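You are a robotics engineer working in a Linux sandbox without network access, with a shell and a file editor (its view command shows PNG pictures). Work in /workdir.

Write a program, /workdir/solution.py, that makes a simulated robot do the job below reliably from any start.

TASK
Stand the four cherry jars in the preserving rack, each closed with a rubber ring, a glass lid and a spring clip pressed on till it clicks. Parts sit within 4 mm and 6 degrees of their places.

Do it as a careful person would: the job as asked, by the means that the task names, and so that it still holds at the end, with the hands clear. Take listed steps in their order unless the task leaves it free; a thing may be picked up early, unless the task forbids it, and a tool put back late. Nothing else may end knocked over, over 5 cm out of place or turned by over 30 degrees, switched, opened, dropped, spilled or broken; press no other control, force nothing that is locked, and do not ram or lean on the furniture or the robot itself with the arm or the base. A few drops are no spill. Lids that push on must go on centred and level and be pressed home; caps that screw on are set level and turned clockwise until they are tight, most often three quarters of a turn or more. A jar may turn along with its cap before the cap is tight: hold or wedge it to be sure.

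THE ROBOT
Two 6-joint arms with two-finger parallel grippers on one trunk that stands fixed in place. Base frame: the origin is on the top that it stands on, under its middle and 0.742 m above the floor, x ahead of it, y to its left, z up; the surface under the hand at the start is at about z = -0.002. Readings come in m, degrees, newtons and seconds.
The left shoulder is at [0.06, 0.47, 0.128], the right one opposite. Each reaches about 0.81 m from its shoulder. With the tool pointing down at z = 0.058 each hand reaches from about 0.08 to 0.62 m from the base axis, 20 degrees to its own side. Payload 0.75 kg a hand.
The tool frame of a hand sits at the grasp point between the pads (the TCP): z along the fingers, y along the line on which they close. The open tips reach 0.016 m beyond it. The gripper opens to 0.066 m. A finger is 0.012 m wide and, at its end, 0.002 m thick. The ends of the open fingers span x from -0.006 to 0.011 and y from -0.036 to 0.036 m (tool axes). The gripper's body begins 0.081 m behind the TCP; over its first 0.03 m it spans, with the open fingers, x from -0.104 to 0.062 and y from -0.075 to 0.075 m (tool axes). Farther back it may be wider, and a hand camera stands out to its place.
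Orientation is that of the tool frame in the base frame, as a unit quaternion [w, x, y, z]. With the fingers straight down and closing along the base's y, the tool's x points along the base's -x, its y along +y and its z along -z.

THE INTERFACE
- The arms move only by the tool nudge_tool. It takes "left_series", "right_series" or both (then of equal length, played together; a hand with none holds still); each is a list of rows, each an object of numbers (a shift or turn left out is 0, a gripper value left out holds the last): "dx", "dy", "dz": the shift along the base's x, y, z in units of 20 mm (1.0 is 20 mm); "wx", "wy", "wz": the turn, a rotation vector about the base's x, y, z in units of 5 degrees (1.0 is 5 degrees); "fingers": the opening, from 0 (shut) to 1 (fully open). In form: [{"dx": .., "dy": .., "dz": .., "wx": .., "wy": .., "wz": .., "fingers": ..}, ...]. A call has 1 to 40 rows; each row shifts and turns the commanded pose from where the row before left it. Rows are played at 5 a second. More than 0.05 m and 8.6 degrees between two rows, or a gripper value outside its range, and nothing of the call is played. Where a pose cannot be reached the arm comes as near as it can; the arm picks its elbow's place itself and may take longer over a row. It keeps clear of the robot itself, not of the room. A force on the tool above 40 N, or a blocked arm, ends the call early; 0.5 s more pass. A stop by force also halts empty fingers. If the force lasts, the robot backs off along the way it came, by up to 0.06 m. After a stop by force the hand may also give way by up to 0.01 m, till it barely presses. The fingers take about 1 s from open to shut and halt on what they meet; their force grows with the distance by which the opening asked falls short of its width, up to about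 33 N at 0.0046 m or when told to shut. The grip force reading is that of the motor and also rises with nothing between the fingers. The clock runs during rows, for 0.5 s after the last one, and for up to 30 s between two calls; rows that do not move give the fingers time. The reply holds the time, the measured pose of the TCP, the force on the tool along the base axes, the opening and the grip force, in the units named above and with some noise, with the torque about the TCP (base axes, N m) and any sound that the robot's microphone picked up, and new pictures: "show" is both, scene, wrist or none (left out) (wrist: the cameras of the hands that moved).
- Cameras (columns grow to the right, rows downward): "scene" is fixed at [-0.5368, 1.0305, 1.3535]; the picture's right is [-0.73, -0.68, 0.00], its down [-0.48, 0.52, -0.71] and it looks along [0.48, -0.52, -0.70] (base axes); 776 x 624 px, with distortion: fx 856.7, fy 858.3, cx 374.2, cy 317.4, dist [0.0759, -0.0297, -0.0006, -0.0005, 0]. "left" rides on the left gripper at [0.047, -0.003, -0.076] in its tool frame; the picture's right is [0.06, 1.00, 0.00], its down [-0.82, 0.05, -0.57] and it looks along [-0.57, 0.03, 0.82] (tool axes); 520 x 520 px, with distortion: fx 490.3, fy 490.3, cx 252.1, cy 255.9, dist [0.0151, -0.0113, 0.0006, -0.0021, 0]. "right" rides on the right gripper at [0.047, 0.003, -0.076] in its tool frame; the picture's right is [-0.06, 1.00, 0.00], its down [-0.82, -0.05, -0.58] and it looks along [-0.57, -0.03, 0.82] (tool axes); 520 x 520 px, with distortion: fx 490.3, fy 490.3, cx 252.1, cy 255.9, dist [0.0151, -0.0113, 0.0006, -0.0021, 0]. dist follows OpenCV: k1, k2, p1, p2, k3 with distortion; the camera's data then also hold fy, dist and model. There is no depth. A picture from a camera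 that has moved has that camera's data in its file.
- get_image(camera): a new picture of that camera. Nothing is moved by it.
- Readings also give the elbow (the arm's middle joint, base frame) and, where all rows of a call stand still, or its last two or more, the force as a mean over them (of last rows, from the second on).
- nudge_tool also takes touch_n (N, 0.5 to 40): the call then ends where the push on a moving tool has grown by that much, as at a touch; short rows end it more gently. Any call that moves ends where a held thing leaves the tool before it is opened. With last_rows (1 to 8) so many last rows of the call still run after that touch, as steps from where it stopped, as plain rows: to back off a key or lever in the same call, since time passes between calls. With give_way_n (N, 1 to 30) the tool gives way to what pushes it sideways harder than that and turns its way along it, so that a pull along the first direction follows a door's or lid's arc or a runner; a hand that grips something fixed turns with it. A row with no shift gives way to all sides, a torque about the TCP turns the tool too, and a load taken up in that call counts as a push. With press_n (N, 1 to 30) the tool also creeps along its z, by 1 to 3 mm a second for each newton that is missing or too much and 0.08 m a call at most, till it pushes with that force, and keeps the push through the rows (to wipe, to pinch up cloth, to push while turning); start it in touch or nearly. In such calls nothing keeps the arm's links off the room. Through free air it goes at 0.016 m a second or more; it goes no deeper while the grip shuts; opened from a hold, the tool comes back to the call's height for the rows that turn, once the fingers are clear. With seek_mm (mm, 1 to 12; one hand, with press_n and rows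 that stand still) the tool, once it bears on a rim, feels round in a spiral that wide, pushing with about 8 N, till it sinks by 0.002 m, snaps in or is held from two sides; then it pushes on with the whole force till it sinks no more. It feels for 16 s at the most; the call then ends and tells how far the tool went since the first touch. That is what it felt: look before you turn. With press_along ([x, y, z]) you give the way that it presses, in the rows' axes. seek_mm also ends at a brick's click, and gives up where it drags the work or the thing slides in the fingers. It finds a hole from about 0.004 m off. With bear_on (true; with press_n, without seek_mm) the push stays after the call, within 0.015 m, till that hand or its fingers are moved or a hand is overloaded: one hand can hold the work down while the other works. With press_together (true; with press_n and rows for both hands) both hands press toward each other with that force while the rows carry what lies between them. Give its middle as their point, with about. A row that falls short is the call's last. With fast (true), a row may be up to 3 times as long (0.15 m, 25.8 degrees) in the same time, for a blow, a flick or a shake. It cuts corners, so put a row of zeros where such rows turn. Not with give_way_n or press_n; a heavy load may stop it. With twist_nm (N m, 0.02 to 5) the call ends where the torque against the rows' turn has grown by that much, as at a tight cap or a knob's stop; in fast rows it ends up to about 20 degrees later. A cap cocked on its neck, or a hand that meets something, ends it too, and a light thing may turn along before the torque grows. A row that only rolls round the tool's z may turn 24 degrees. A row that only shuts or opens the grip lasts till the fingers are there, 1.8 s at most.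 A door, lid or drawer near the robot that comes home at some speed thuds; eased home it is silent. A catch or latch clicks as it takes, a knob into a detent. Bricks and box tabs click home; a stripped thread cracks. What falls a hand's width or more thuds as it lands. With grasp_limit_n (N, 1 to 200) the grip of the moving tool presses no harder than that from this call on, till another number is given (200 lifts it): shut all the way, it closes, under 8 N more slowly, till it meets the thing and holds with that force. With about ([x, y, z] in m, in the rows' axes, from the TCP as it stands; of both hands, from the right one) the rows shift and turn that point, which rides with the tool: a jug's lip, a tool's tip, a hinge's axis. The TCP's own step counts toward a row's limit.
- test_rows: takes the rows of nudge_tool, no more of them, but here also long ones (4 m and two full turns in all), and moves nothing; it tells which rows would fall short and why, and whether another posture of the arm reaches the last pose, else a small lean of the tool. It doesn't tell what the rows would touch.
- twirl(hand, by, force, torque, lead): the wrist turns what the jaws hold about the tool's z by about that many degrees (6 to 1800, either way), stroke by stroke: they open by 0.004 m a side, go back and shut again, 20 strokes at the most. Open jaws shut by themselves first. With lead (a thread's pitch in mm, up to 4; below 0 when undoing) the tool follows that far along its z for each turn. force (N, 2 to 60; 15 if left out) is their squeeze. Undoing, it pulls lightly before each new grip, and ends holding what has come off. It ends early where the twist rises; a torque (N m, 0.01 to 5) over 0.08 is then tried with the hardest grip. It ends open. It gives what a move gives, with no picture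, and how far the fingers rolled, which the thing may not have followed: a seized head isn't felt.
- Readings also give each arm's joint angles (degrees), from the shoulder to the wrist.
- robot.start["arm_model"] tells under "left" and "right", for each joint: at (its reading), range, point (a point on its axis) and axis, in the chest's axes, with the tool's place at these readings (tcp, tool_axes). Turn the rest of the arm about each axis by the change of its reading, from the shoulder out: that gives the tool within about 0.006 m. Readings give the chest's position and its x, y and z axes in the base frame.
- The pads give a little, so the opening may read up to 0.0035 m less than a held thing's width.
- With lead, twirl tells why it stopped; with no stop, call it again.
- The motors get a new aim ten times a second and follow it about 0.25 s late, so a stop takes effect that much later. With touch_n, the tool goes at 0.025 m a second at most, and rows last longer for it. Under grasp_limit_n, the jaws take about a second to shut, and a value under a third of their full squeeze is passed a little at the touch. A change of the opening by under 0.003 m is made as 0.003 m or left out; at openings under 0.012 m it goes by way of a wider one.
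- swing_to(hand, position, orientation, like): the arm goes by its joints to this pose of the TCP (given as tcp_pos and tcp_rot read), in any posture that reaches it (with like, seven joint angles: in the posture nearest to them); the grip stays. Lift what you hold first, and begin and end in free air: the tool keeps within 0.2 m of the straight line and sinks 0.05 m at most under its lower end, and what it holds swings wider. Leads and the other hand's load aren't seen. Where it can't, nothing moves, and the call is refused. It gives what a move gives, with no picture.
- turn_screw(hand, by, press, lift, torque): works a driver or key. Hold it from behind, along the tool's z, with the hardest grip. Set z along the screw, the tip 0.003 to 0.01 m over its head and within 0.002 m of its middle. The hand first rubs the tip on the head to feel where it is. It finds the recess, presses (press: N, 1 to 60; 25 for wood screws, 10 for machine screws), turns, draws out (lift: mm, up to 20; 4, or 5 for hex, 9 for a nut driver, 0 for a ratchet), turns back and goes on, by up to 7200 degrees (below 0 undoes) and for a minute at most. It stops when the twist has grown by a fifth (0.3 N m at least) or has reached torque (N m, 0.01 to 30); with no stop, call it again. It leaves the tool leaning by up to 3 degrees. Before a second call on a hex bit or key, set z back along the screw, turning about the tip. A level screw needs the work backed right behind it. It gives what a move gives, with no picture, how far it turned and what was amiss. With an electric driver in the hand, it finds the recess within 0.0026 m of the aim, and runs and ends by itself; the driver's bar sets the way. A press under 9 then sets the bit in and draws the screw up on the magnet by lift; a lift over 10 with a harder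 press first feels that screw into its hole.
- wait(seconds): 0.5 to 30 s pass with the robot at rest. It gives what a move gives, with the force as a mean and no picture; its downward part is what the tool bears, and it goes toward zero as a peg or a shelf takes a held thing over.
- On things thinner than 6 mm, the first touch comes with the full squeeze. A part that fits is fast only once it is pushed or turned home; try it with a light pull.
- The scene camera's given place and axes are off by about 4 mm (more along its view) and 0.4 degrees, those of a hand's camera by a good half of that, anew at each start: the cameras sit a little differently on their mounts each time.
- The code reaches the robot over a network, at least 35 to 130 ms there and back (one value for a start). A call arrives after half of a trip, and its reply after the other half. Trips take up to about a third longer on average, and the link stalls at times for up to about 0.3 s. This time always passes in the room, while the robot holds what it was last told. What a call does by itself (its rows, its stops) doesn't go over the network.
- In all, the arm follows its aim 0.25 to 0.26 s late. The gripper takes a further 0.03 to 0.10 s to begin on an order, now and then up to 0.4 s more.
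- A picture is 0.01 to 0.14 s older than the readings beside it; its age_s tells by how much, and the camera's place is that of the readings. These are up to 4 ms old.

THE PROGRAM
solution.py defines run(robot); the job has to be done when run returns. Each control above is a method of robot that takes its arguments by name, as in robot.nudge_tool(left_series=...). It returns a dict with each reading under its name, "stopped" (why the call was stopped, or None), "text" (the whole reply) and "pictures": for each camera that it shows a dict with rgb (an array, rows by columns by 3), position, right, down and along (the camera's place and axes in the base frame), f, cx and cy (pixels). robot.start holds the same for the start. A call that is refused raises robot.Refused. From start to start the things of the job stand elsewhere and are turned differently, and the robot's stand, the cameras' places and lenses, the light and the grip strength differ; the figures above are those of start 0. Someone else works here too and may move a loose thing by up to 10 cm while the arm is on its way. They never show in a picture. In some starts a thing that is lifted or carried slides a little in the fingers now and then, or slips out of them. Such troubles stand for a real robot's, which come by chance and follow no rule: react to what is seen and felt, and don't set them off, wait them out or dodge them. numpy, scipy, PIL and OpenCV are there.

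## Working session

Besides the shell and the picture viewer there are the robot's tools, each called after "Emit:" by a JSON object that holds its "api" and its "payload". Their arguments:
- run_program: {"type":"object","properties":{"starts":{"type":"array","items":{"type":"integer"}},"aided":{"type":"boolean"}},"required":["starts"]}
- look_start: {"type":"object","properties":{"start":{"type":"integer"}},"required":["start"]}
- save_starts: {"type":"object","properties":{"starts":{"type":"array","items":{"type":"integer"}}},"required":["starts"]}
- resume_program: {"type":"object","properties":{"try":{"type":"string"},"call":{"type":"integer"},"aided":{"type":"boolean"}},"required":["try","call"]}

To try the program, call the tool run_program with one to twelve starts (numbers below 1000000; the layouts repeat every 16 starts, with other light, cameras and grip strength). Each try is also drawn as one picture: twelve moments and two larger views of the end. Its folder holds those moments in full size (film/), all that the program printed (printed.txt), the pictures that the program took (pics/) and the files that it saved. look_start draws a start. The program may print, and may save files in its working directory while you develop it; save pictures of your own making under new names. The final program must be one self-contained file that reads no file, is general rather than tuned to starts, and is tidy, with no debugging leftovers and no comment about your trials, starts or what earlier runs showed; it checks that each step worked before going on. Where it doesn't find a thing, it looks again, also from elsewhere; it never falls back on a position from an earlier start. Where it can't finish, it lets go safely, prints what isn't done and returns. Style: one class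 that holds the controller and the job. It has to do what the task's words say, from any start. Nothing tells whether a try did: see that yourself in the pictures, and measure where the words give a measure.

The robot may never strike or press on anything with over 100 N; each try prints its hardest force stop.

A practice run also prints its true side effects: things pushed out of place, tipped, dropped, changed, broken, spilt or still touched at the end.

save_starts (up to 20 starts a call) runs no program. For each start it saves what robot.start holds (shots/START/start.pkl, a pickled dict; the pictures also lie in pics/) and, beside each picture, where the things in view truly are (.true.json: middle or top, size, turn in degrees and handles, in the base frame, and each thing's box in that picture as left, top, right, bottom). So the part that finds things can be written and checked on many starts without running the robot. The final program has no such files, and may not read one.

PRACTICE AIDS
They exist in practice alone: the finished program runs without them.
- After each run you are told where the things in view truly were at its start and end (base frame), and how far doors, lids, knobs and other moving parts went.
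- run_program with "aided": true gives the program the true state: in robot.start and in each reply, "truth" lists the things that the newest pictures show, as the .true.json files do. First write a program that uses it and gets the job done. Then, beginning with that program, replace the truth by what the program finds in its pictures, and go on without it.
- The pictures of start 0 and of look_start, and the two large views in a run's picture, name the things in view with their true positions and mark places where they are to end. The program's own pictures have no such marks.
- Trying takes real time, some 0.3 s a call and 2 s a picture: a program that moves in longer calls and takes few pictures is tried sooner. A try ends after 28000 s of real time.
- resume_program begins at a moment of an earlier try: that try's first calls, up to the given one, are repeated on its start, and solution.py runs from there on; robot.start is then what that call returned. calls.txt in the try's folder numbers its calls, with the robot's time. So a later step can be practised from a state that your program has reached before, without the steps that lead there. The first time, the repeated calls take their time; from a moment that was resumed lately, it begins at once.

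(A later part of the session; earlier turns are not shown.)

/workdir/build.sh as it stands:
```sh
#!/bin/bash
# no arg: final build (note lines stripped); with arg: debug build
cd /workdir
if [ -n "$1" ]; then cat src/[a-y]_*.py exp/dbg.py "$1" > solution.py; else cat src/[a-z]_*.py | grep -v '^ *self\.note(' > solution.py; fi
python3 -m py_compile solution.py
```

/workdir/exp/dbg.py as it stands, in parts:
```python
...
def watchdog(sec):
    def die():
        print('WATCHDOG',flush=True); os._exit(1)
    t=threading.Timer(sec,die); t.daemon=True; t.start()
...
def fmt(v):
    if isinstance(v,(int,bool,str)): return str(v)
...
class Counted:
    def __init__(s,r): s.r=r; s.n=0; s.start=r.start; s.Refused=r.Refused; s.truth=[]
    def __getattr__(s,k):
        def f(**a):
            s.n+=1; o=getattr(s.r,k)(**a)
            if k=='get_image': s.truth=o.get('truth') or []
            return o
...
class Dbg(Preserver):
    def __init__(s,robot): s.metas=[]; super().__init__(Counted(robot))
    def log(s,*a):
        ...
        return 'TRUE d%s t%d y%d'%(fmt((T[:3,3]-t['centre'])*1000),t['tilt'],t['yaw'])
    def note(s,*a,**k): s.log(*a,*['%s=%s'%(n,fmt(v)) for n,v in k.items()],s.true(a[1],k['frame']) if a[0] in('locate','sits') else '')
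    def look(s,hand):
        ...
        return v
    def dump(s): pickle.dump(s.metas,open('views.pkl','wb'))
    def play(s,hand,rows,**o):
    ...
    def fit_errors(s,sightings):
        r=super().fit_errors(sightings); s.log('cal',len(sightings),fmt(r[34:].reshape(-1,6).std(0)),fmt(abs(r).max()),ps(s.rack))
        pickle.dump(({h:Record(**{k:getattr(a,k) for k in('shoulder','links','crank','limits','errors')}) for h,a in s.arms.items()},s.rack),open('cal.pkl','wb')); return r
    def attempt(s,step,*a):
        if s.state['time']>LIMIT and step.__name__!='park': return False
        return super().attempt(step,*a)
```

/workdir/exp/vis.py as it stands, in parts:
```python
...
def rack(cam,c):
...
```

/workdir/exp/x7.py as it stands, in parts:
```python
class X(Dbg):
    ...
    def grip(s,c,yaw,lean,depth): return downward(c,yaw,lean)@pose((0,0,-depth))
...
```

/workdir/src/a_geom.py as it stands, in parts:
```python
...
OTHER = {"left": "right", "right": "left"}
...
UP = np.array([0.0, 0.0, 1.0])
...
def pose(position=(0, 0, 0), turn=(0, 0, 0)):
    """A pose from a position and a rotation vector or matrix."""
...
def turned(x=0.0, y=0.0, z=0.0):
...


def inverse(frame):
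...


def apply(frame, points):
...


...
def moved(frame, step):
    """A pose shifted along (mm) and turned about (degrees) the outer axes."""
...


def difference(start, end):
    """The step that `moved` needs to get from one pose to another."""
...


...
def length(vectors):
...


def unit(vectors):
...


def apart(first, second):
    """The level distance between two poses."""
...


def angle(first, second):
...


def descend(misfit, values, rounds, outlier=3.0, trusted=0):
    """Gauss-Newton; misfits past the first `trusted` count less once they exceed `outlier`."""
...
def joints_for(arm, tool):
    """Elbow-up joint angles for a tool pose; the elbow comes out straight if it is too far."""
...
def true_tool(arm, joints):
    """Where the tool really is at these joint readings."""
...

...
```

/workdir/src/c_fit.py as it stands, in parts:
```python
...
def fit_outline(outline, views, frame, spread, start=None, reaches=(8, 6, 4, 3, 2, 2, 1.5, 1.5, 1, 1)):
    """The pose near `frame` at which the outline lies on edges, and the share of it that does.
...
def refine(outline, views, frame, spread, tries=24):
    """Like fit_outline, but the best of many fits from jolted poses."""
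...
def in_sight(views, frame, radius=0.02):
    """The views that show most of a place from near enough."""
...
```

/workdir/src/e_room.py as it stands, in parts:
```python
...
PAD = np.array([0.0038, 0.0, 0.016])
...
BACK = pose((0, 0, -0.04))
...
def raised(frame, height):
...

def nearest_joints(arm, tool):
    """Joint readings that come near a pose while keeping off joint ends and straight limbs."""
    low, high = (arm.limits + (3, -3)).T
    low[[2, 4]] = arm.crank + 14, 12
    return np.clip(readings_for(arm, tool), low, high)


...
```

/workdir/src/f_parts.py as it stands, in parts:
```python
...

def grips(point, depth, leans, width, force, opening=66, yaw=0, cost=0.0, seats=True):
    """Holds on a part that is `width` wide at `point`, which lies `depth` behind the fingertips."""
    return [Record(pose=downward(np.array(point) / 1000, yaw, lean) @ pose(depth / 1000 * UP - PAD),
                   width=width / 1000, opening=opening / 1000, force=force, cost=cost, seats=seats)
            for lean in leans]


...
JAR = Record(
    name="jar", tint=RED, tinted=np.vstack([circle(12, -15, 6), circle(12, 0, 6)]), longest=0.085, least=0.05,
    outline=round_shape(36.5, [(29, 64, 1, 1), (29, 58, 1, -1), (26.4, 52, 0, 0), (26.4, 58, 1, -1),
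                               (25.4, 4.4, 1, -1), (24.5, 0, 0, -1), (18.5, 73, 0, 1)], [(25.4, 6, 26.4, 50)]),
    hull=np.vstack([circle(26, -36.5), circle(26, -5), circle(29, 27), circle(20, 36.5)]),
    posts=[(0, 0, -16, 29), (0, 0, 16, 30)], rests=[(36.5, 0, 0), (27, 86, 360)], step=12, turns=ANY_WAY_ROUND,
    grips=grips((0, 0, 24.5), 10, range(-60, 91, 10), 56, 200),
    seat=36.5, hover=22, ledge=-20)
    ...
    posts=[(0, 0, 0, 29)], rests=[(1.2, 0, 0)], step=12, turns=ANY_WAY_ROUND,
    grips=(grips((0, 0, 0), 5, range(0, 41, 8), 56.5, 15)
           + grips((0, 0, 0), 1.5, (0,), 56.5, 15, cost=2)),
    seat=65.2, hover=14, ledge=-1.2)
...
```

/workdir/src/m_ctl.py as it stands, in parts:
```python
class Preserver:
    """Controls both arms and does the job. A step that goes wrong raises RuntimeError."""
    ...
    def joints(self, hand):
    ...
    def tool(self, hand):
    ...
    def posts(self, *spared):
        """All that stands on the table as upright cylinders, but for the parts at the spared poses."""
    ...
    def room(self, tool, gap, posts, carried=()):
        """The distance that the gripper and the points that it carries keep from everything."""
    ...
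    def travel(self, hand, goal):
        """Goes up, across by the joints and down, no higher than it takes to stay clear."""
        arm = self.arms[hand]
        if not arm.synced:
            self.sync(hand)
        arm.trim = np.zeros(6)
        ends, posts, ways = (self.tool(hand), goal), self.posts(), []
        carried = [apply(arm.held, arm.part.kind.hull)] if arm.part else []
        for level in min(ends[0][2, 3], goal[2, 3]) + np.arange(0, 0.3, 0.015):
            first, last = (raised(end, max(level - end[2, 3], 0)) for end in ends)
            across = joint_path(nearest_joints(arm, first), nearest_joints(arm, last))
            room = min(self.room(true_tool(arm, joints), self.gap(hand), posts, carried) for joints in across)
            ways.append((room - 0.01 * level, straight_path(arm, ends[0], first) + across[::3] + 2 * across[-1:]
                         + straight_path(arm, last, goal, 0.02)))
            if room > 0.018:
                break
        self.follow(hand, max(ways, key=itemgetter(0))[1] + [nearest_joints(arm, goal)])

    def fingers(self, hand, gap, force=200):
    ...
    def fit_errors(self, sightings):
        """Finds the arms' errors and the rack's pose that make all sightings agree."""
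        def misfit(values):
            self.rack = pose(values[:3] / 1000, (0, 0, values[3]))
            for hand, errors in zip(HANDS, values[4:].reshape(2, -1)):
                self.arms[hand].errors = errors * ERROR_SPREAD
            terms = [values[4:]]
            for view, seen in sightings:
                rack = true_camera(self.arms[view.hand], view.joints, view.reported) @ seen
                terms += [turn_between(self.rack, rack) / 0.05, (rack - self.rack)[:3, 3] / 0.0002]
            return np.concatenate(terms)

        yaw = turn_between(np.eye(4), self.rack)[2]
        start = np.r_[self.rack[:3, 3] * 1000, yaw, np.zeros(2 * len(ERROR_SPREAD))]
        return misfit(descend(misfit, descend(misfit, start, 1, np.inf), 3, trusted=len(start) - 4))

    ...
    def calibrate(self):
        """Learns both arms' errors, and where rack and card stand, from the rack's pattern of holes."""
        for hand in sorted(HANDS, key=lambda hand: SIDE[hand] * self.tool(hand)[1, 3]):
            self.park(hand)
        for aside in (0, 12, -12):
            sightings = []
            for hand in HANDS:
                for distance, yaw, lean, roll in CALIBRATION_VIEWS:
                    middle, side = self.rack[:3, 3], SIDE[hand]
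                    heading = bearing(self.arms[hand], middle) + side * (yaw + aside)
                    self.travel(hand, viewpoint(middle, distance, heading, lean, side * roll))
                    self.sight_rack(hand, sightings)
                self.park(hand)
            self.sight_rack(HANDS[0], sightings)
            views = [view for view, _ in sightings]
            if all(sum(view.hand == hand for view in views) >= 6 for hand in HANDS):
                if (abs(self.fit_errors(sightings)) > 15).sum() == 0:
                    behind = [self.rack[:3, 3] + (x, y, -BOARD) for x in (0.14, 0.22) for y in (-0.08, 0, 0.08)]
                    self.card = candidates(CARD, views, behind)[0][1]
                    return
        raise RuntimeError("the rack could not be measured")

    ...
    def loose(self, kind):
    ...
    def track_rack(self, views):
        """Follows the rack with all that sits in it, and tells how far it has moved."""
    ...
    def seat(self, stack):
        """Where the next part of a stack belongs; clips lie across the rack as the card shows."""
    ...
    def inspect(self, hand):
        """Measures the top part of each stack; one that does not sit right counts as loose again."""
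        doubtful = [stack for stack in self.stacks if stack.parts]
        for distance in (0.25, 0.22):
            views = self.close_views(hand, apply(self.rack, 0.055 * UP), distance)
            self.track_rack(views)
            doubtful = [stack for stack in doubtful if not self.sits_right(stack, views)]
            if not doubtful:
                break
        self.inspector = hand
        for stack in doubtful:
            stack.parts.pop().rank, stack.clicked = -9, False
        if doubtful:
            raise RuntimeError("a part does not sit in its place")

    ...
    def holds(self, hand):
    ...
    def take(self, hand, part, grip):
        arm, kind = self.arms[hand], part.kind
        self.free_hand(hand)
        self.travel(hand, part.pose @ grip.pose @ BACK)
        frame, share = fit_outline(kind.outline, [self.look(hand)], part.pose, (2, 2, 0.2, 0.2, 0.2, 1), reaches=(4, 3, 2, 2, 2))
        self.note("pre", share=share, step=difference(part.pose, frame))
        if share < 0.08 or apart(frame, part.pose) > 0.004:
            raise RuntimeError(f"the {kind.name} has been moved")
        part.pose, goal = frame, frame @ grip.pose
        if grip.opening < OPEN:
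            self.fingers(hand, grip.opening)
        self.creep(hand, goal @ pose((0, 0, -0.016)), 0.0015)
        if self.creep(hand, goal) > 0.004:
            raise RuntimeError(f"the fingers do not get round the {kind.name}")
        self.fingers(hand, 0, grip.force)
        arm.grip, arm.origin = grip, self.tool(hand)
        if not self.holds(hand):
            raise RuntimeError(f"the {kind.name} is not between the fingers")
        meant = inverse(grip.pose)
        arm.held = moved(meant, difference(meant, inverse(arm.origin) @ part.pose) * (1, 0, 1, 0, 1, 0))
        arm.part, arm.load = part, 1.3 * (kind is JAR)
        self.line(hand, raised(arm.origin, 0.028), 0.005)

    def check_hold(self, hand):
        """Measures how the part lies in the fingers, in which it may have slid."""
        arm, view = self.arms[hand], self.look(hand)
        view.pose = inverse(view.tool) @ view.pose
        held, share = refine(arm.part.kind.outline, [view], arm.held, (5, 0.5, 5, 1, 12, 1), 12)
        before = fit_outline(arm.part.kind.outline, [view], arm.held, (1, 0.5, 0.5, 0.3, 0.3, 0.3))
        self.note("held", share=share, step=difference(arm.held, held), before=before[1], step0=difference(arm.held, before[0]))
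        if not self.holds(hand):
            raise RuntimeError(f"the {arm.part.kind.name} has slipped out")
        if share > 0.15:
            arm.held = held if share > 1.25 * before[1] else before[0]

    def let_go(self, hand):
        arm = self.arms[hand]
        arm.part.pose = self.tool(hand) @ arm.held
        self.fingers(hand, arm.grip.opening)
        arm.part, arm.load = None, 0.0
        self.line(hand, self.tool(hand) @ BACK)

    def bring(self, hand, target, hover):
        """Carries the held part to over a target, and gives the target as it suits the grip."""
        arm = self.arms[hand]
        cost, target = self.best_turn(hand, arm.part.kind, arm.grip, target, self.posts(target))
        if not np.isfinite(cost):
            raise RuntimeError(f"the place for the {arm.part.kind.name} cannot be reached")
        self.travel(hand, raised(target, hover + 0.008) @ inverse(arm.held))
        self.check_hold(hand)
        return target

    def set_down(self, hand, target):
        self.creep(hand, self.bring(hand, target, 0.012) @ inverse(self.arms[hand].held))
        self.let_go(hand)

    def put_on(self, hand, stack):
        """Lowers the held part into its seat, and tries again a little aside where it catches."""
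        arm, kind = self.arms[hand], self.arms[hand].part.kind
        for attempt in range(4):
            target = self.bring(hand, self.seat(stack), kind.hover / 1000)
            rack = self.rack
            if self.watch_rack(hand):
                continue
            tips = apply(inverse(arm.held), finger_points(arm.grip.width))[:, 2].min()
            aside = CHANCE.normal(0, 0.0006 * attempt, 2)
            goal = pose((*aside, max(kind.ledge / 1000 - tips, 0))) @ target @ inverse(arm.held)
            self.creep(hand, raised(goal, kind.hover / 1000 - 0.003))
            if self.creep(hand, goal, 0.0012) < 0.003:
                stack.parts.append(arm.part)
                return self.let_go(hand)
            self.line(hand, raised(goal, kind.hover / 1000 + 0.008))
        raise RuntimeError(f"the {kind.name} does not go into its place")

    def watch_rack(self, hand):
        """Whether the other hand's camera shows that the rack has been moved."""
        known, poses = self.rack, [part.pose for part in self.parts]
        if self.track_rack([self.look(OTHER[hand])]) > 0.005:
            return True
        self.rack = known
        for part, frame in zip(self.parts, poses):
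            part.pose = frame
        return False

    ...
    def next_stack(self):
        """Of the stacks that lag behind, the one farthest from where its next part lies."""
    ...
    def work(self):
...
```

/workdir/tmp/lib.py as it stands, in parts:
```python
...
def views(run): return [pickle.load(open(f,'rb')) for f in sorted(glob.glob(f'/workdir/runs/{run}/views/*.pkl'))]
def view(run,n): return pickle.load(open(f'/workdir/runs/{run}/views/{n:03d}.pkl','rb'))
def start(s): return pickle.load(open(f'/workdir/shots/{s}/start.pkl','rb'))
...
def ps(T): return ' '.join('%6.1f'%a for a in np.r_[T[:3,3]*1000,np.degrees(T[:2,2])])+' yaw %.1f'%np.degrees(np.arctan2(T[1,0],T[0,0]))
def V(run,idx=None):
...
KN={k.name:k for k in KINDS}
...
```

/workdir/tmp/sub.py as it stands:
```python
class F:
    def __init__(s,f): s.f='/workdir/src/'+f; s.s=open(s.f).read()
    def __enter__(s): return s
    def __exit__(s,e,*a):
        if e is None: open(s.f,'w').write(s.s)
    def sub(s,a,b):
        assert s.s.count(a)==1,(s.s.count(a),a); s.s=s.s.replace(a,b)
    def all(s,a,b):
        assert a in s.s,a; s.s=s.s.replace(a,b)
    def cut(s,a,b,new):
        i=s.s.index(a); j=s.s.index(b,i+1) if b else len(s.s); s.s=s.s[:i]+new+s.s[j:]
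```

```bash
cd /workdir/tmp && cat >> lib.py <<'E'
def offline(run,n):
    """A Preserver with the state at view n (no robot)."""
    d=f'/workdir/runs/{run}'; m=pickle.load(open(d+'/views.pkl','rb'))[n]; arms,_=pickle.load(open(d+'/cal.pkl','rb'))
    s=Preserver(Record(start=start(int(run.split('start')[1])%16))); s.note=lambda *a,**k:print(*a,{n:np.round(v,2) if np.ndim(v)<2 else ps(v) for n,v in k.items()})
    s.rack,s.card=m.rack,m.card
    s.parts=[Record(kind=KN[n],pose=T,rank=apart(T,s.rack)) for n,T in m.parts]
    for k,ps_ in zip(s.stacks,m.stacks): k.parts=[p for T in ps_ for p in s.parts if np.array_equal(p.pose,T)]
    for h,a in s.arms.items(): a.__dict__.update(arms[h].__dict__)
    return s,m
E
cat > q2.py <<'E'
from lib import *
for run,n,g in (('011_start7',66,4),('011_start9',45,7),('011_start1',45,7)):
    s,m=offline(run,n); m2=pickle.load(open(f'../runs/{run}/views.pkl','rb'))[n+1]
    a=s.arms['left']; a.synced=True; a.held=m2.held[1]; a.part=min(s.loose(JAR),key=lambda p:apart(p.pose,m.tool)); a.grip=JAR.grips[g]
    T0=raised(m.tool@inverse(BACK),0.028); s.tool=lambda h:T0; s.gap=lambda h:0.056
    def follow(h,path):
        for q in path:
            T=true_tool(a,q); p=apply(T@a.held,JAR.hull)
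            r=s.room(T,0.056,s.posts(),[apply(a.held,JAR.hull)])
            if apart(T,s.rack)<0.1: print('  ',((T-s.rack)[:3,3]*1000).round(),'foot',round((p[:,2].min()-s.rack[2,3])*1000),'room',round(r*1000),q.round())
    s.follow=follow; s.check_hold=lambda h:0
    print(run,a.links,a.crank); s.bring('left',s.seat(s.next_stack()),0.022)
E
python3 q2.py | awk 'NR%2==1 || /start/'
```

```text
011_start7 (np.float64(0.30588589375778674), np.float64(0.2999858163313726), np.float64(0.19980763248684968)) 11.22176115100841
   [ 13.  91. 251.] foot 178 room 75 [-51.  28.  45.  -2. 101.  60.]
   [ 15.  79. 244.] foot 171 room 67 [-52.  30.  42.  -1. 101.  76.]
   [ 17.  67. 237.] foot 164 room 58 [-54.  33.  39.   1. 101.  92.]
   [ 17.  55. 229.] foot 156 room 50 [-55.  36.  36.   3. 101. 108.]
   [ 17.  43. 221.] foot 149 room 43 [-56.  38.  33.   4. 102. 124.]
   [ 16.  32. 212.] foot 141 room 35 [-58.  41.  30.   6. 102. 140.]
   [ 14.  21. 204.] foot 132 room 26 [-59.  43.  27.   8. 102. 156.]
   [ 13.  15. 199.] foot 128 room 22 [-60.  45.  25.   9. 102. 164.]
   [ 17.  10. 187.] foot 115 room 10 [-60.  46.  25.   8. 101. 163.]
   [ 23.  -1. 159.] foot 87 room -7 [-60.  49.  25.   8.  98. 163.]
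   [ 29. -11. 130.] foot 58 room -10 [-60.  52.  25.   8.  95. 163.]
   [ 44. -34. 171.] foot 105 room 23 [-59.  45.  32.   8.  82. 161.]
   [ 44. -34. 134.] foot 67 room 23 [-59.  43.  43.   8.  73. 160.]
   [ 44. -34.  96.] foot 30 room 14 [-59.  43.  51.   9.  66. 159.]
011_start9 (np.float64(0.30589476948780936), np.float64(0.3000837882992015), np.float64(0.19971041535182885)) 11.215781322689782
   [ 17.  83. 262.] foot 190 room 84 [-48.  27.  43.  -6. 114.  51.]
   [ 17.  56. 244.] foot 172 room 66 [-51.  33.  37.  -5. 114.  35.]
   [ 15.  31. 224.] foot 153 room 47 [-53.  38.  31.  -3. 115.  19.]
   [  9.   6. 203.] foot 131 room 25 [-56.  44.  25.  -2. 116.   3.]
   [  9.   6. 203.] foot 131 room 25 [-56.  44.  25.  -2. 116.   3.]
   [ 16.  -4. 177.] foot 105 room 2 [-56.  47.  25.  -2. 113.   4.]
   [ 23. -14. 149.] foot 77 room 2 [-56.  50.  25.  -2. 110.   4.]
   [ 29. -24. 119.] foot 47 room -11 [-56.  53.  25.  -2. 107.   4.]
   [ 44. -46. 155.] foot 86 room 24 [-56.  44.  36.  -2.  91.   4.]
   [ 44. -46. 117.] foot 49 room 22 [-56.  42.  46.  -2.  83.   4.]
   [ 44. -46.  98.] foot 30 room 14 [-56.  42.  49.  -2.  79.   4.]
011_start1 (np.float64(0.3058663433593176), np.float64(0.29998243281899023), np.float64(0.1997174504143291)) 11.227549409245938
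   [ 18.  94. 266.] foot 196 room 90 [-48.  23.  51.  -1. 111.  71.]
   [ 21.  67. 252.] foot 181 room 75 [-50.  29.  44.   0. 112.  55.]
   [ 21.  42. 236.] foot 165 room 59 [-52.  34.  38.   2. 113.  39.]
   [ 18.  18. 218.] foot 146 room 40 [-55.  40.  32.   3. 114.  24.]
   [ 13.  -5. 198.] foot 126 room 20 [-57.  45.  25.   4. 115.   8.]
   [ 13.  -5. 198.] foot 126 room 20 [-57.  45.  25.   4. 115.   8.]
   [ 20. -16. 170.] foot 99 room 4 [-57.  48.  25.   4. 112.   9.]
   [ 27. -27. 140.] foot 68 room -6 [-57.  51.  25.   4. 109.   9.]
   [ 42. -48. 175.] foot 107 room 24 [-57.  42.  35.   4.  94.   9.]
   [ 42. -48. 136.] foot 69 room 24 [-57.  41.  46.   4.  85.   9.]
   [ 42. -48.  98.] foot 30 room 14 [-57.  41.  54.   4.  77.   9.]
```

```bash
cd /workdir; cd tmp && cat > q3.py <<'E'
from lib import *
for run in ('011_start7','011_start9','011_start1'):
    M=pickle.load(open(f'../runs/{run}/views.pkl','rb'))
    for i in [i for i,m in enumerate(M) if m.tag.startswith('check_hold') and M[i+1].tag.startswith('watch')][:7]:
        vs=V(run,[i,i+1]); m=vs[0]; tool=m.tool; kind=KN[m.held[0]]; held=m.held[1]
        t=min([t for t in m.truth+vs[1].truth if t['name'].endswith(kind.name)],key=lambda t:length(tool[:3,3]-t['centre']))
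        for v in vs: v.pose=inverse(tool)@v.pose
        out=[]
        for views in (vs[:1],vs):
            t0=time.time()
            b=fit_outline(kind.outline,views,held,(1,.5,.5,.3,.3,.3)); piv=pose(PAD-0.008*UP)
            fits=[refine(kind.outline,views,piv@turned(y=sw)@inverse(piv)@held,(5,.5,5,1,10,1),5) for sw in (0,0,15,-15,30,-30,45,-45)]
            T,sh=max(fits,key=itemgetter(1)); out.append('b%.2f best %.2f tilt %4.1f d%s'%(b[1],sh,angle((tool@T)[:3,2],UP),(((tool@T)[:3,3]-t['centre'])*1000).round()))
        print(run,i,kind.name,'true',t['tilt'],' | '.join(out),round(time.time()-t0,1))
E
OMP_NUM_THREADS=1 python3 q3.py
```

```text
011_start7 67 jar true 15 b0.26 best 0.60 tilt 14.9 d[-1.  2.  0.] | b0.14 best 0.33 tilt 14.9 d[-1.  2.  0.] 0.4
011_start7 69 jar true 28 b0.18 best 0.25 tilt  1.4 d[ 8. -3. -7.] | b0.10 best 0.15 tilt 27.0 d[-3.  6. -8.] 0.4
011_start7 71 jar true 23 b0.25 best 0.33 tilt 14.0 d[ 11.  -5. -14.] | b0.12 best 0.16 tilt 19.1 d[ -4.   7. -11.] 0.4
011_start7 104 jar true 0 b0.36 best 0.44 tilt  0.7 d[-2.  3.  0.] | b0.30 best 0.34 tilt  0.8 d[-2.  2.  0.] 0.4
011_start7 113 jar true 0 b0.45 best 0.49 tilt  0.5 d[-2.  1.  0.] | b0.38 best 0.40 tilt  0.6 d[-2.  1.  0.] 0.4
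011_start7 120 jar true 0 b0.47 best 0.53 tilt  0.6 d[-2.  1.  1.] | b0.34 best 0.37 tilt  0.6 d[-2.  1.  1.] 0.4
011_start7 127 jar true 0 b0.55 best 0.58 tilt  0.3 d[-2.  1.  0.] | b0.37 best 0.38 tilt  0.3 d[-2.  1.  0.] 0.4
011_start9 46 jar true 36 b0.02 best 0.21 tilt 29.1 d[ 4.  0. -5.] | b0.04 best 0.19 tilt 35.4 d[ 3.  2. -1.] 0.4
011_start9 48 jar true 36 b0.01 best 0.22 tilt 29.0 d[ 4.  0. -4.] | b0.04 best 0.17 tilt 37.1 d[ 3.  1. -0.] 0.4
011_start9 50 jar true 49 b0.03 best 0.17 tilt 35.1 d[ 5. -2. -3.] | b0.03 best 0.12 tilt 35.4 d[ 5. -2. -4.] 0.4
011_start9 52 jar true 49 b0.02 best 0.18 tilt 44.5 d[ 4.  1. -5.] | b0.03 best 0.10 tilt 38.7 d[ 5. -2. -2.] 0.4
011_start9 83 jar true 34 b0.03 best 0.16 tilt 31.7 d[ 1. -2. -2.] | b0.03 best 0.14 tilt 33.0 d[ 1. -0.  0.] 0.4
011_start9 85 jar true 46 b0.04 best 0.26 tilt 48.8 d[ 3. -4. -0.] | b0.03 best 0.10 tilt 44.6 d[ 1.  0. -1.] 0.4
011_start9 87 jar true 53 b0.03 best 0.13 tilt 44.6 d[  5.  -6. -16.] | b0.02 best 0.06 tilt 46.3 d[  5.  -7. -18.] 0.4
011_start1 46 jar true 0 b0.48 best 0.50 tilt  0.4 d[-1. -5.  0.] | b0.33 best 0.34 tilt  0.4 d[-1. -5.  0.] 0.4
011_start1 53 jar true 0 b0.57 best 0.58 tilt  0.3 d[-0. -5. -0.] | b0.43 best 0.43 tilt  0.2 d[-0. -5. -0.] 0.4
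011_start1 60 jar true 1 b0.45 best 0.48 tilt  0.6 d[ 0. -5. -0.] | b0.32 best 0.33 tilt  0.7 d[ 0. -5. -0.] 0.4
011_start1 67 jar true 1 b0.58 best 0.59 tilt  0.6 d[ 0. -5. -1.] | b0.39 best 0.40 tilt  0.6 d[ 0. -5. -0.] 0.4
```

```bash
cd /workdir/tmp && cat > ed1.py <<'E'
from sub import F
with F('f_parts.py') as f:
    f.sub('opening=66, yaw=0, cost=0.0, seats=True):','opening=66, shut=0, yaw=0, cost=0.0, seats=True):')
    f.sub('width=width / 1000, opening=opening / 1000, force=force, cost=cost, seats=seats)',
          'width=width / 1000, opening=opening / 1000, shut=shut / 1000, force=force, cost=cost, seats=seats)')
    f.sub('''    grips=(grips((0, 0, 0), 5, range(0, 41, 8), 56.5, 15)
           + grips((0, 0, 0), 1.5, (0,), 56.5, 15, cost=2)),''','''    grips=(grips((0, 0, 0), 5.5, range(0, 41, 8), 57.3, 1, shut=55)
           + grips((0, 0, 0), 1.5, (0,), 57.3, 1, shut=55, cost=2)),''')
    f.sub('grips((0, 0, 24.5), 10,','grips((0, 0, 24.5), 12,')
with F('e_room.py') as f:
    f.sub('''def nearest_joints(''','''def aloft(arm, tool, level):
    """A tool pose lifted to a level; it leans outward where the elbow would have to stretch."""
    tool = raised(tool, max(level - tool[2, 3], 0))
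    upper, fore, hand = arm.links
    reach = tool[:3, 3] - arm.shoulder
    cosine = (reach @ reach + hand ** 2 - (0.965 * (upper + fore)) ** 2) / (2 * hand * length(reach))
    excess = max(angle(tool[:3, 2], reach) - np.degrees(np.arccos(np.clip(cosine, -1, 1))), 0)
    return moved(tool, np.r_[0, 0, 0, excess * unit(np.cross(tool[:3, 2], reach))])


def nearest_joints(''')
with F('m_ctl.py') as f:
    f.sub('first, last = (raised(end, max(level - end[2, 3], 0)) for end in ends)','first, last = (aloft(arm, end, level) if level > end[2, 3] + 0.01 else end for end in ends)')
    f.sub('if room > 0.018:','if room > 0.022:')
    f.sub('''        """Finds the arms' errors and the rack's pose that make all sightings agree."""''','''        """Finds the arms' errors and the rack's pose that make the sightings agree; counts those that don't."""''')
    f.sub('''        return misfit(descend(misfit, descend(misfit, start, 1, np.inf), 3, trusted=len(start) - 4))''','''        misses = misfit(descend(misfit, descend(misfit, start, 1, np.inf), 4, trusted=len(start) - 4))
        return (abs(misses[len(start) - 4:]).reshape(-1, 6).max(1) > 12).sum()''')
    f.sub('if (abs(self.fit_errors(sightings)) > 15).sum() == 0:','if self.fit_errors(sightings) <= 2:')
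    f.sub('self.fingers(hand, 0, grip.force)','self.fingers(hand, grip.shut, grip.force)')
E
python3 ed1.py && python3 q2.py | awk 'NR%2==1 || /start/'; cat ../runs/014_start1/log.txt | cut -c1-200 | head -30
```

```text
011_start7 (np.float64(0.30588589375778674), np.float64(0.2999858163313726), np.float64(0.19980763248684968)) 11.22176115100841
   [ 29.  84. 201.] foot 129 room 39 [-49.  20.  68.  -4.  76.  42.]
   [ 34.  69. 201.] foot 129 room 32 [-50.  22.  65.  -3.  75.  58.]
   [ 38.  53. 201.] foot 128 room 28 [-52.  25.  61.  -1.  75.  74.]
   [ 41.  37. 200.] foot 128 room 25 [-53.  27.  58.   1.  74.  89.]
   [ 43.  21. 199.] foot 127 room 26 [-55.  30.  54.   3.  74. 105.]
   [ 45.   5. 199.] foot 127 room 24 [-56.  32.  51.   4.  74. 121.]
   [ 45. -11. 198.] foot 127 room 24 [-57.  34.  47.   6.  73. 137.]
   [ 45. -26. 197.] foot 128 room 25 [-59.  37.  44.   8.  73. 153.]
   [ 44. -34. 197.] foot 128 room 30 [-60.  38.  42.   9.  73. 160.]
   [ 44. -34. 180.] foot 112 room 29 [-59.  38.  44.   9.  71. 160.]
   [ 44. -34. 146.] foot 79 room 25 [-59.  40.  48.   9.  69. 159.]
   [ 44. -34. 113.] foot 46 room 20 [-59.  42.  50.   9.  67. 159.]
   [ 44. -34.  96.] foot 30 room 14 [-59.  43.  51.   9.  66. 159.]
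011_start9 (np.float64(0.30589476948780936), np.float64(0.3000837882992015), np.float64(0.19971041535182885)) 11.215781322689782
   [ 33.  82. 206.] foot 136 room 57 [-46.  18.  68.  -7.  88.  65.]
   [ 40.  50. 206.] foot 136 room 32 [-49.  23.  62.  -6.  87.  50.]
   [ 45.  17. 205.] foot 134 room 28 [-51.  27.  55.  -4.  86.  34.]
   [ 46. -15. 203.] foot 132 room 26 [-54.  32.  48.  -3.  86.  19.]
   [ 44. -46. 200.] foot 128 room 33 [-56.  36.  41.  -2.  85.   4.]
   [ 44. -46. 200.] foot 128 room 33 [-56.  36.  41.  -2.  85.   4.]
   [ 44. -46. 166.] foot 95 room 28 [-56.  38.  45.  -2.  82.   4.]
   [ 44. -46. 132.] foot 63 room 22 [-56.  40.  48.  -2.  80.   4.]
   [ 44. -46.  98.] foot 30 room 14 [-56.  42.  49.  -2.  79.   4.]
011_start1 (np.float64(0.3058663433593176), np.float64(0.29998243281899023), np.float64(0.1997174504143291)) 11.227549409245938
   [ 31.  80. 207.] foot 138 room 54 [-47.  19.  69.  -0.  90.  72.]
   [ 39.  47. 207.] foot 138 room 32 [-50.  23.  62.   1.  90.  57.]
   [ 43.  15. 206.] foot 137 room 31 [-52.  28.  55.   2.  89.  41.]
   [ 44. -17. 204.] foot 135 room 29 [-55.  33.  48.   3.  89.  25.]
   [ 42. -48. 201.] foot 131 room 30 [-57.  37.  40.   4.  89.   9.]
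   [ 42. -48. 201.] foot 131 room 30 [-57.  37.  40.   4.  89.   9.]
   [ 42. -48. 167.] foot 97 room 26 [-57.  38.  47.   4.  84.   9.]
   [ 42. -48. 132.] foot 64 room 22 [-57.  39.  51.   4.  80.   9.]
   [ 42. -48.  98.] foot 30 room 14 [-57.  41.  54.   4.  77.   9.]
 410 c5 v2 locate ring score=0.57 frame=(266.9 -143.6 18.9 t0.9 y-30) TRUE d[-2.1 -4.6 -0.1] t0 y-89
 418 c7 v2   creep run 1 [0.8 0.6 0.4] F [-0.2 1.2 1.0]
 419 c9 v3 56 1 0 [0.6 0.4 0] 0.0573 1.1 [1.2 0.3 -0.4 0.1 0 0] TRUE d[-1.5 -4.3 -0.1] t0 y-89
 420 c11 v4 56 1 3 [0.1 -0.6 2.9] 0.0573 0.9 [1.1 0.1 -1.3 0 0.1 0] TRUE d[-2.1 -4.3 -0.2] t0 y-89
 422 c13 v5 56 1 6 [0 -0.1 5.1] 0.0573 1.0 [1.0 0.2 -1.0 -0.1 0 0] TRUE d[-2.2 -4.8 0] t0 y-89
 423 c15 v6 56 1 10 [-0.2 -0.3 8.8] 0.0573 1.0 [1.2 0.1 -1.0 -0.1 0 0] TRUE d[-1.4 -4.0 -0.3] t0 y-89
 424 c17 v7 56 1 10 [-0.2 -0.3 8.8] 0.0573 1.1 [1.2 0.1 -1.0 -0.1 -0.1 0] TRUE d[-1.4 -4.0 -0.3] t0 y-89
 425 c19 v8 56 1 40 [0.9 -0.7 39.4] 0.0573 1.0 [1.0 -0.2 -1.0 0 -0.2 0] TRUE d[-1.3 -4.4 -0.7] t0 y-89
 426 c21 v9 56 1 40 [0.2 -0.5 39.6] 0.0573 1.3 [0.9 0.3 -0.8 0 -0.2 0] TRUE d[-2.0 -4.2 -0.5] t0 y-89
 428 c23 v10 56 1 10 [0 0.6 10.2] 0.0573 0.8 [1.3 0 -0.1 -0.2 0.1 0] TRUE d[-1.1 -4.1 0.1] t0 y-89
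 430 c25 v10   creep run 2 [0.8 -0.2 -0.4] F [2.8 2.5 -0.3]
 441 c31 v12 locate ring score=0.57 frame=(172.0 -143.5 18.8 t0.8 y-0) TRUE d[-2.0 -3.5 -0.2] t0 y-89
 448 c33 v12   creep run 1 [0.7 0.6 0.5] F [0.7 0.8 1.1]
 450 c35 v13 54 1 0 [-0.1 0 -0.9] 0.0573 0.5 [0.2 0.2 -1.4 0 0.1 0] TRUE d[-2.2 -3.5 -1.1] t0 y-89
 451 c37 v14 54 1 3 [-0.3 -1.0 2.1] 0.0573 1.3 [0.4 0.3 -1.7 -0.1 0 0] TRUE d[-2.4 -3.5 -1.1] t0 y-90
 452 c39 v15 54 1 6 [-0.4 -0.7 5.3] 0.0573 1.2 [0.3 0.3 -1.6 0 0 0] TRUE d[-2.5 -3.2 -0.9] t0 y-90
 453 c41 v16 54 1 10 [0.7 -0.6 9.4] 0.0573 0.8 [0.3 0.1 -1.8 0.1 -0.1 0] TRUE d[-2.3 -3.1 -0.8] t0 y-89
 454 c43 v17 54 1 10 [0.5 -1.1 9.5] 0.0573 1.0 [0.3 0 -1.6 0 -0.1 0] TRUE d[-2.5 -3.6 -1.6] t0 y-90
 456 c45 v18 54 1 40 [-0.4 -0.6 39.1] 0.0573 0.9 [0.5 -0.1 -1.7 0 0 0] TRUE d[-2.4 -3.1 -1.1] t0 y-89
 457 c47 v19 54 1 40 [-0.4 -0.6 38.9] 0.0573 0.5 [0.4 0 -1.6 0 -0.1 0] TRUE d[-2.4 -3.0 -1.3] t0 y-89
 458 c49 v20 54 1 10 [0.4 0.2 10.7] 0.0573 0.4 [0.3 0.2 -1.3 -0.1 -0.1 0] TRUE d[-2.6 -3.3 -1.4] t0 y-89
 460 c50 v20   creep run 1 [0 0.1 0.4] F [0.5 1.2 1.9]
 472 c56 v22 locate ring score=0.55 frame=(172.1 -241.5 18.8 t1.1 y-0) TRUE d[-2.9 -3.5 -0.2] t0 y-89
 480 c59 v22   creep run 2 [0 0.6 -0.2] F [2.4 2.5 -0.1]
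 482 c61 v23 51 1 0 [-0.3 0.2 -0.4] 0.0571 3.3 [0.7 -0.3 -1.0 0.7 -0.3 0] TRUE d[-3.3 -3.2 -0.6] t0 y-90
 484 c63 v24 51 1 3 [-0.1 -1.2 1.8] 0.0566 2.1 [0.4 0 -0.2 1.0 -0.8 0] TRUE d[-3.0 -3.6 -0.5] t1 y-90
 485 c65 v25 51 1 6 [-0.6 -0.4 5.7] 0.0555 2.6 [0.6 0.3 4.3 0.7 -1.5 0] TRUE d[-2.5 -3.9 3.4] t1 y-89
 487 c66 v25   TEXT right line run (175.2 -242.4 38.0 t179.9 y-180) ['stopped in row 1 (right hand): the held thing left the tool; the commanded pose is now the measured one']
 500 c73 v27 locate ring score=0.56 frame=(171.8 -339.3 18.9 t0.9 y0) TRUE d[-4.2 -3.3 -0.1] t0 y-89
 508 c75 v27   creep run 1 [0.1 -0.1 0.2] F [0.6 -0.3 1.3]
```

```bash
cd /workdir/tmp && cat > ed2.py <<'E'
from sub import F
with F('f_parts.py') as f: f.all('shut=55','shut=56')
with F('m_ctl.py') as f:
    f.cut('    def check_hold(','    def let_go(','''    def check_hold(self, hand, views):
        """Measures how the part lies in the fingers, in which it may have slid or swung."""
        arm, kind = self.arms[hand], self.arms[hand].part.kind
        if not self.holds(hand):
            raise RuntimeError(f"the {kind.name} has slipped out")
        views = [Record(**{**vars(view), "pose": inverse(self.tool(hand)) @ view.pose}) for view in views]
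        steady, steady_share = fit_outline(kind.outline, views, arm.held, (1, 0.5, 0.5, 0.3, 0.3, 0.3))
        slid, share = max((refine(kind.outline, views, turned(y=swing) @ arm.held, (5, 0.5, 5, 1, 10, 1), 5)
                           for swing in (0, 0, 0, 15, -15, 30, -30)), key=itemgetter(1))
        self.note("held", kind.name, share=share, step=difference(arm.held, slid), before=steady_share, step0=difference(arm.held, steady)[:3], frame=self.tool(hand) @ slid)
        if share > 0.1:
            arm.held = slid if share > 1.25 * steady_share else steady

''')
    f.sub('''        self.travel(hand, raised(target, hover + 0.008) @ inverse(arm.held))
        self.check_hold(hand)
        return target''','''        self.travel(hand, raised(target, hover + 0.008) @ inverse(arm.held))
        views = [self.look(hand), self.look(OTHER[hand])]
        self.check_hold(hand, views[:1] + in_sight(views[1:], target))
        return target, views[1:]''')
    f.sub('self.bring(hand, target, 0.012) @','self.bring(hand, target, 0.012)[0] @')
    f.sub('''            target = self.bring(hand, self.seat(stack), kind.hover / 1000)
            rack = self.rack
            if self.watch_rack(hand):''','''            target, overview = self.bring(hand, self.seat(stack), kind.hover / 1000)
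            if self.rack_has_moved(overview):''')
    f.sub('''    def watch_rack(self, hand):
        """Whether the other hand's camera shows that the rack has been moved."""''','''    def rack_has_moved(self, views):
        """Follows the rack only if these distant views show that it has clearly been moved."""''')
    f.sub('self.track_rack([self.look(OTHER[hand])])','self.track_rack(views)')
E
python3 ed2.py; cd ..; python3 - <<'E'
s=open('exp/dbg.py').read()
s=s.replace("s.metas=[]; super()","s.metas=[]; s.plays=[]; s.troubles=0; s.seen=[]; super()")
s=s.replace("if k=='get_image': s.truth=o.get('truth') or []","if k=='get_image': s.truth=(o.get('truth') or [])+(s.truth if s.last==k else [])\n            s.last=k")
s=s.replace("s.truth=[]\n","s.truth=[]; s.last=None\n",1)
s=s.replace("in('locate','sits')","in('locate','sits','held')")
s=s.replace("def dump(s): pickle.dump(s.metas,open('views.pkl','wb'))","""def dump(s): pickle.dump(s.metas,open('views.pkl','wb')); pickle.dump(s.plays,open('plays.pkl','wb'))
    def follow(s,hand,path):
        q0=s.joints(hand); super().follow(hand,path); a=s.arms[hand]
        s.plays.append(Record(hand=hand,before=q0,wanted=path[-1],joints=s.joints(hand),command=joints_for(a,a.command),sense=a.sense,load=a.load,trim=a.trim.copy(),call=s.robot.n,
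            force=s.state[hand+'_contact_force'],tag='/'.join(sys._getframe(k).f_code.co_name for k in (1,2,3))))""")
s=s.replace("s.log('cal',len(sightings),fmt(r[34:].reshape(-1,6).std(0)),fmt(abs(r).max()),ps(s.rack))","s.log('cal',len(sightings),r,ps(s.rack))")
s=s.replace("""        if s.state['time']>LIMIT and step.__name__!='park': return False
        return super().attempt(step,*a)""","""        if (s.state['time']>LIMIT or s.troubles>=TROUBLES) and step.__name__ not in('park','recover'): return False
        ok=super().attempt(step,*a); s.troubles+=not ok; return ok""")
s+="TROUBLES=99\n"
open('exp/dbg.py','w').write(s)
E
cat > exp/j1.py <<'E'
LIMIT=1600; TROUBLES=4
def run(robot):
    watchdog(3000); s=Dbg(robot)
    try: s.work()
    except Exception: traceback.print_exc(file=sys.stdout)
    s.dump(); print('cpu',round(time.process_time()),os.getcwd())
E
./build.sh exp/j1.py
```

```text
(no output)
```

Emit:
{"api": "run_program", "payload": {"starts": [7,1,9], "aided": true}}

```text
start 7: the program ran to its end; ended at 689 s after 325 calls; force stops 0; side effects: none; picture: runs/015_start7/film.png
truly, at the start (base frame, m): preserving rack middle [0.357, -0.008, 0.056], turned -83.0 degrees; cherry jar middle [0.428, 0.193, 0.043], turned 15.0 degrees; rubber ring middle [0.254, -0.185, 0.024], turned -92.0 degrees; glass lid middle [0.462, -0.367, 0.013], turned -4.0 degrees; cherry jar middle [0.352, 0.416, 0.043], turned -162.0 degrees; rubber ring middle [0.25, -0.283, 0.024], turned -92.0 degrees; glass lid middle [0.353, -0.424, 0.013], turned 35.0 degrees; cherry jar middle [0.442, 0.402, 0.043], turned 171.0 degrees; rubber ring middle [0.246, -0.381, 0.024], turned -92.0 degrees; glass lid middle [0.454, -0.17, 0.013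], turned 24.0 degrees; cherry jar middle [0.315, 0.193, 0.043], turned 93.0 degrees; rubber ring middle [0.349, -0.189, 0.024], turned -92.0 degrees; glass lid middle [0.298, -0.325, 0.013], turned 153.0 degrees; spring clip middle [0.12, 0.314, 0.006], turned -48.0 degrees; spring clip middle [0.098, 0.19, 0.006], turned 96.0 degrees; spring clip middle [0.243, 0.168, 0.021], turned -86.0 degrees
truly, at the end (base frame, m): preserving rack middle [0.359, -0.008, 0.056], turned -83.0 degrees; cherry jar middle [0.324, -0.056, 0.043], turned 143.0 degrees; rubber ring middle [0.253, -0.187, 0.024], turned -92.0 degrees; glass lid middle [0.462, -0.367, 0.013], turned -4.0 degrees; cherry jar middle [0.311, 0.027, 0.043], turned -48.0 degrees; rubber ring middle [0.249, -0.283, 0.024], turned -93.0 degrees; glass lid middle [0.353, -0.424, 0.013], turned 35.0 degrees; cherry jar middle [0.396, 0.041, 0.043], turned 149.0 degrees; rubber ring middle [0.246, -0.38, 0.024], turned -93.0 degrees; glass lid middle [0.454, -0.17, 0.013], turned 24.0 degrees; cherry jar middle [0.408, -0.044, 0.043], turned -163.0 degrees; rubber ring middle [0.349, -0.189, 0.024], turned -92.0 degrees; glass lid middle [0.298, -0.325, 0.013], turned 153.0 degrees; spring clip middle [0.12, 0.314, 0.006], turned -48.0 degrees; spring clip middle [0.098, 0.19, 0.006], turned 96.0 degrees; spring clip middle [0.243, 0.168, 0.021], turned -86.0 degrees
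489 s: stopped in row 2 (right hand): the held thing left the tool; the commanded pose is now the measured one
516 s: stopped in row 5 (right hand): the held thing left the tool; the commanded pose is now the measured one
552 s: stopped in row 5 (right hand): the held thing left the tool; the commanded pose is now the measured one
591 s: stopped in row 6 (right hand): the held thing left the tool; the commanded pose is now the measured one
Jar 1: NOT DONE, it lacks ring, lid, clip, the click
Jar 2: NOT DONE, it lacks ring, lid, clip, the click
Jar 3: NOT DONE, it lacks ring, lid, clip, the click
Jar 4: NOT DONE, it lacks ring, lid, clip, the click
cpu 50 /workdir/runs/015_start7

start 1: the program ran to its end; ended at 722 s after 348 calls; force stops 0; side effects: none; picture: runs/015_start1/film.png
truly, at the start (base frame, m): preserving rack middle [0.336, 0.047, 0.051], turned -93.0 degrees; cherry jar middle [0.419, 0.205, 0.038], turned 54.0 degrees; rubber ring middle [0.174, -0.14, 0.019], turned -89.0 degrees; glass lid middle [0.411, -0.244, 0.008], turned -30.0 degrees; cherry jar middle [0.296, 0.441, 0.038], turned -26.0 degrees; rubber ring middle [0.175, -0.238, 0.019], turned -89.0 degrees; glass lid middle [0.283, -0.201, 0.008], turned 162.0 degrees; cherry jar middle [0.297, 0.309, 0.038], turned 174.0 degrees; rubber ring middle [0.176, -0.336, 0.019], turned -89.0 degrees; glass lid middle [0.364, -0.138, 0.008], turned -89.0 degrees; cherry jar middle [0.335, 0.207, 0.038], turned 86.0 degrees; rubber ring middle [0.269, -0.139, 0.019], turned -89.0 degrees; glass lid middle [0.344, -0.358, 0.008], turned 116.0 degrees; spring clip middle [0.201, 0.405, 0.009], turned -20.0 degrees; spring clip middle [0.031, 0.283, 0.001], turned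 -143.0 degrees; spring clip middle [0.212, 0.273, 0.009], turned 7.0 degrees
truly, at the end (base frame, m): preserving rack middle [0.336, 0.047, 0.051], turned -93.0 degrees; cherry jar middle [0.292, 0.007, 0.038], turned -144.0 degrees; rubber ring middle [0.173, -0.141, 0.019], turned -86.0 degrees; glass lid middle [0.411, -0.244, 0.008], turned -30.0 degrees; cherry jar middle [0.295, 0.092, 0.038], turned 1.0 degrees; rubber ring middle [0.176, -0.238, 0.019], turned -88.0 degrees; glass lid middle [0.283, -0.201, 0.008], turned 162.0 degrees; cherry jar middle [0.381, 0.089, 0.038], turned -5.0 degrees; rubber ring middle [0.176, -0.336, 0.019], turned -89.0 degrees; glass lid middle [0.364, -0.138, 0.008], turned -89.0 degrees; cherry jar middle [0.378, 0.002, 0.038], turned 172.0 degrees; rubber ring middle [0.269, -0.14, 0.019], turned -89.0 degrees; glass lid middle [0.344, -0.358, 0.008], turned 116.0 degrees; spring clip middle [0.201, 0.405, 0.009], turned -20.0 degrees; spring clip middle [0.031, 0.283, 0.001], turned -143.0 degrees; spring clip middle [0.212, 0.273, 0.009], turned 7.0 degrees
324 s: a jar is not where it was seen
558 s: stopped in row 2 (right hand): the held thing left the tool; the commanded pose is now the measured one
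584 s: stopped in row 4 (right hand): the held thing left the tool; the commanded pose is now the measured one
619 s: stopped in row 4 (right hand): the held thing left the tool; the commanded pose is now the measured one
664 s: stopped in row 5 (right hand): the arm was blocked (hand on something outside); the commanded pose is now the measured one
669 s: stopped in row 4 (right hand): the arm was blocked; the commanded pose is now the measured one
709 s: a pose was out of reach
Jar 1: NOT DONE, it lacks ring, lid, clip, the click
Jar 2: NOT DONE, it lacks ring, lid, clip, the click
Jar 3: NOT DONE, it lacks ring, lid, clip, the click
Jar 4: NOT DONE, it lacks ring, lid, clip, the click
cpu 73 /workdir/runs/015_start1

start 9: the program ran to its end; ended at 737 s after 389 calls; force stops 0; side effects: none; picture: runs/015_start9/film.png
truly, at the start (base frame, m): preserving rack middle [0.334, 0.03, 0.056], turned -91.0 degrees; cherry jar middle [0.444, 0.179, 0.043], turned 9.0 degrees; rubber ring middle [0.246, -0.15, 0.024], turned -91.0 degrees; glass lid middle [0.44, -0.426, 0.005], turned -50.0 degrees; cherry jar middle [0.42, 0.312, 0.043], turned 3.0 degrees; rubber ring middle [0.245, -0.248, 0.024], turned -91.0 degrees; glass lid middle [0.353, -0.261, 0.013], turned -110.0 degrees; cherry jar middle [0.405, 0.514, 0.026], turned -13.0 degrees; rubber ring middle [0.244, -0.346, 0.024], turned -91.0 degrees; glass lid middle [0.403, -0.159, 0.013], turned -43.0 degrees; cherry jar middle [0.328, 0.21, 0.043], turned -97.0 degrees; rubber ring middle [0.341, -0.152, 0.024], turned -91.0 degrees; glass lid middle [0.328, -0.412, 0.01], turned -177.0 degrees; spring clip middle [0.231, 0.418, 0.014], turned 146.0 degrees; spring clip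 middle [0.231, 0.299, 0.014], turned 74.0 degrees; spring clip middle [0.146, 0.197, 0.006], turned -134.0 degrees
truly, at the end (base frame, m): preserving rack middle [0.334, 0.03, 0.056], turned -91.0 degrees; cherry jar middle [0.291, -0.011, 0.043], turned -142.0 degrees; rubber ring middle [0.245, -0.15, 0.024], turned -85.0 degrees; glass lid middle [0.44, -0.426, 0.005], turned -50.0 degrees; cherry jar middle [0.377, 0.073, 0.043], turned 17.0 degrees; rubber ring middle [0.244, -0.248, 0.024], turned -89.0 degrees; glass lid middle [0.353, -0.261, 0.013], turned -110.0 degrees; cherry jar middle [0.291, 0.074, 0.043], turned 161.0 degrees; rubber ring middle [0.377, 0.073, 0.072], turned 134.0 degrees; glass lid middle [0.403, -0.159, 0.013], turned -43.0 degrees; cherry jar middle [0.377, -0.014, 0.043], turned -7.0 degrees; rubber ring middle [0.341, -0.152, 0.024], turned -93.0 degrees; glass lid middle [0.328, -0.412, 0.01], turned -177.0 degrees; spring clip middle [0.231, 0.418, 0.014], turned 146.0 degrees; spring clip middle [0.231, 0.299, 0.014], turned 74.0 degrees; spring clip middle [0.146, 0.197, 0.006], turned -134.0 degrees
456 s: stopped in row 2 (right hand): the held thing left the tool; the commanded pose is now the measured one
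484 s: stopped in row 7 (right hand): the held thing left the tool; the commanded pose is now the measured one
522 s: stopped in row 7 (right hand): the held thing left the tool; the commanded pose is now the measured one
602 s: stopped in row 6 (right hand): the held thing left the tool; the commanded pose is now the measured one
666 s: a pose was out of reach
668 s: a pose was out of reach
670 s: a pose was out of reach
672 s: a pose was out of reach
674 s: a pose was out of reach
676 s: a pose was out of reach
678 s: a pose was out of reach
680 s: a pose was out of reach
681 s: a pose was out of reach
683 s: a pose was out of reach
685 s: a pose was out of reach
687 s: a pose was out of reach
689 s: a pose was out of reach
691 s: a pose was out of reach
692 s: a pose was out of reach
694 s: a pose was out of reach
696 s: a pose was out of reach
698 s: a pose was out of reach
700 s: a pose was out of reach
702 s: a pose was out of reach
703 s: a pose was out of reach
705 s: a pose was out of reach
707 s: a pose was out of reach
709 s: a pose was out of reach
711 s: a pose was out of reach
713 s: a pose was out of reach
714 s: a pose was out of reach
716 s: a pose was out of reach
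718 s: a pose was out of reach
720 s: a pose was out of reach
722 s: a pose was out of reach
724 s: a pose was out of reach
726 s: a pose was out of reach
728 s: a pose was out of reach
729 s: a pose was out of reach
731 s: a pose was out of reach
733 s: a pose was out of reach
735 s: a pose was out of reach
737 s: a pose was out of reach
737 s: it found no way there; nothing moved
Jar 1: NOT DONE, it lacks lid, clip, the click
Jar 2: NOT DONE, it lacks ring, lid, clip, the click
Jar 3: NOT DONE, it lacks ring, lid, clip, the click
Jar 4: NOT DONE, it lacks ring, lid, clip, the click
cpu 54 /workdir/runs/015_start9
```

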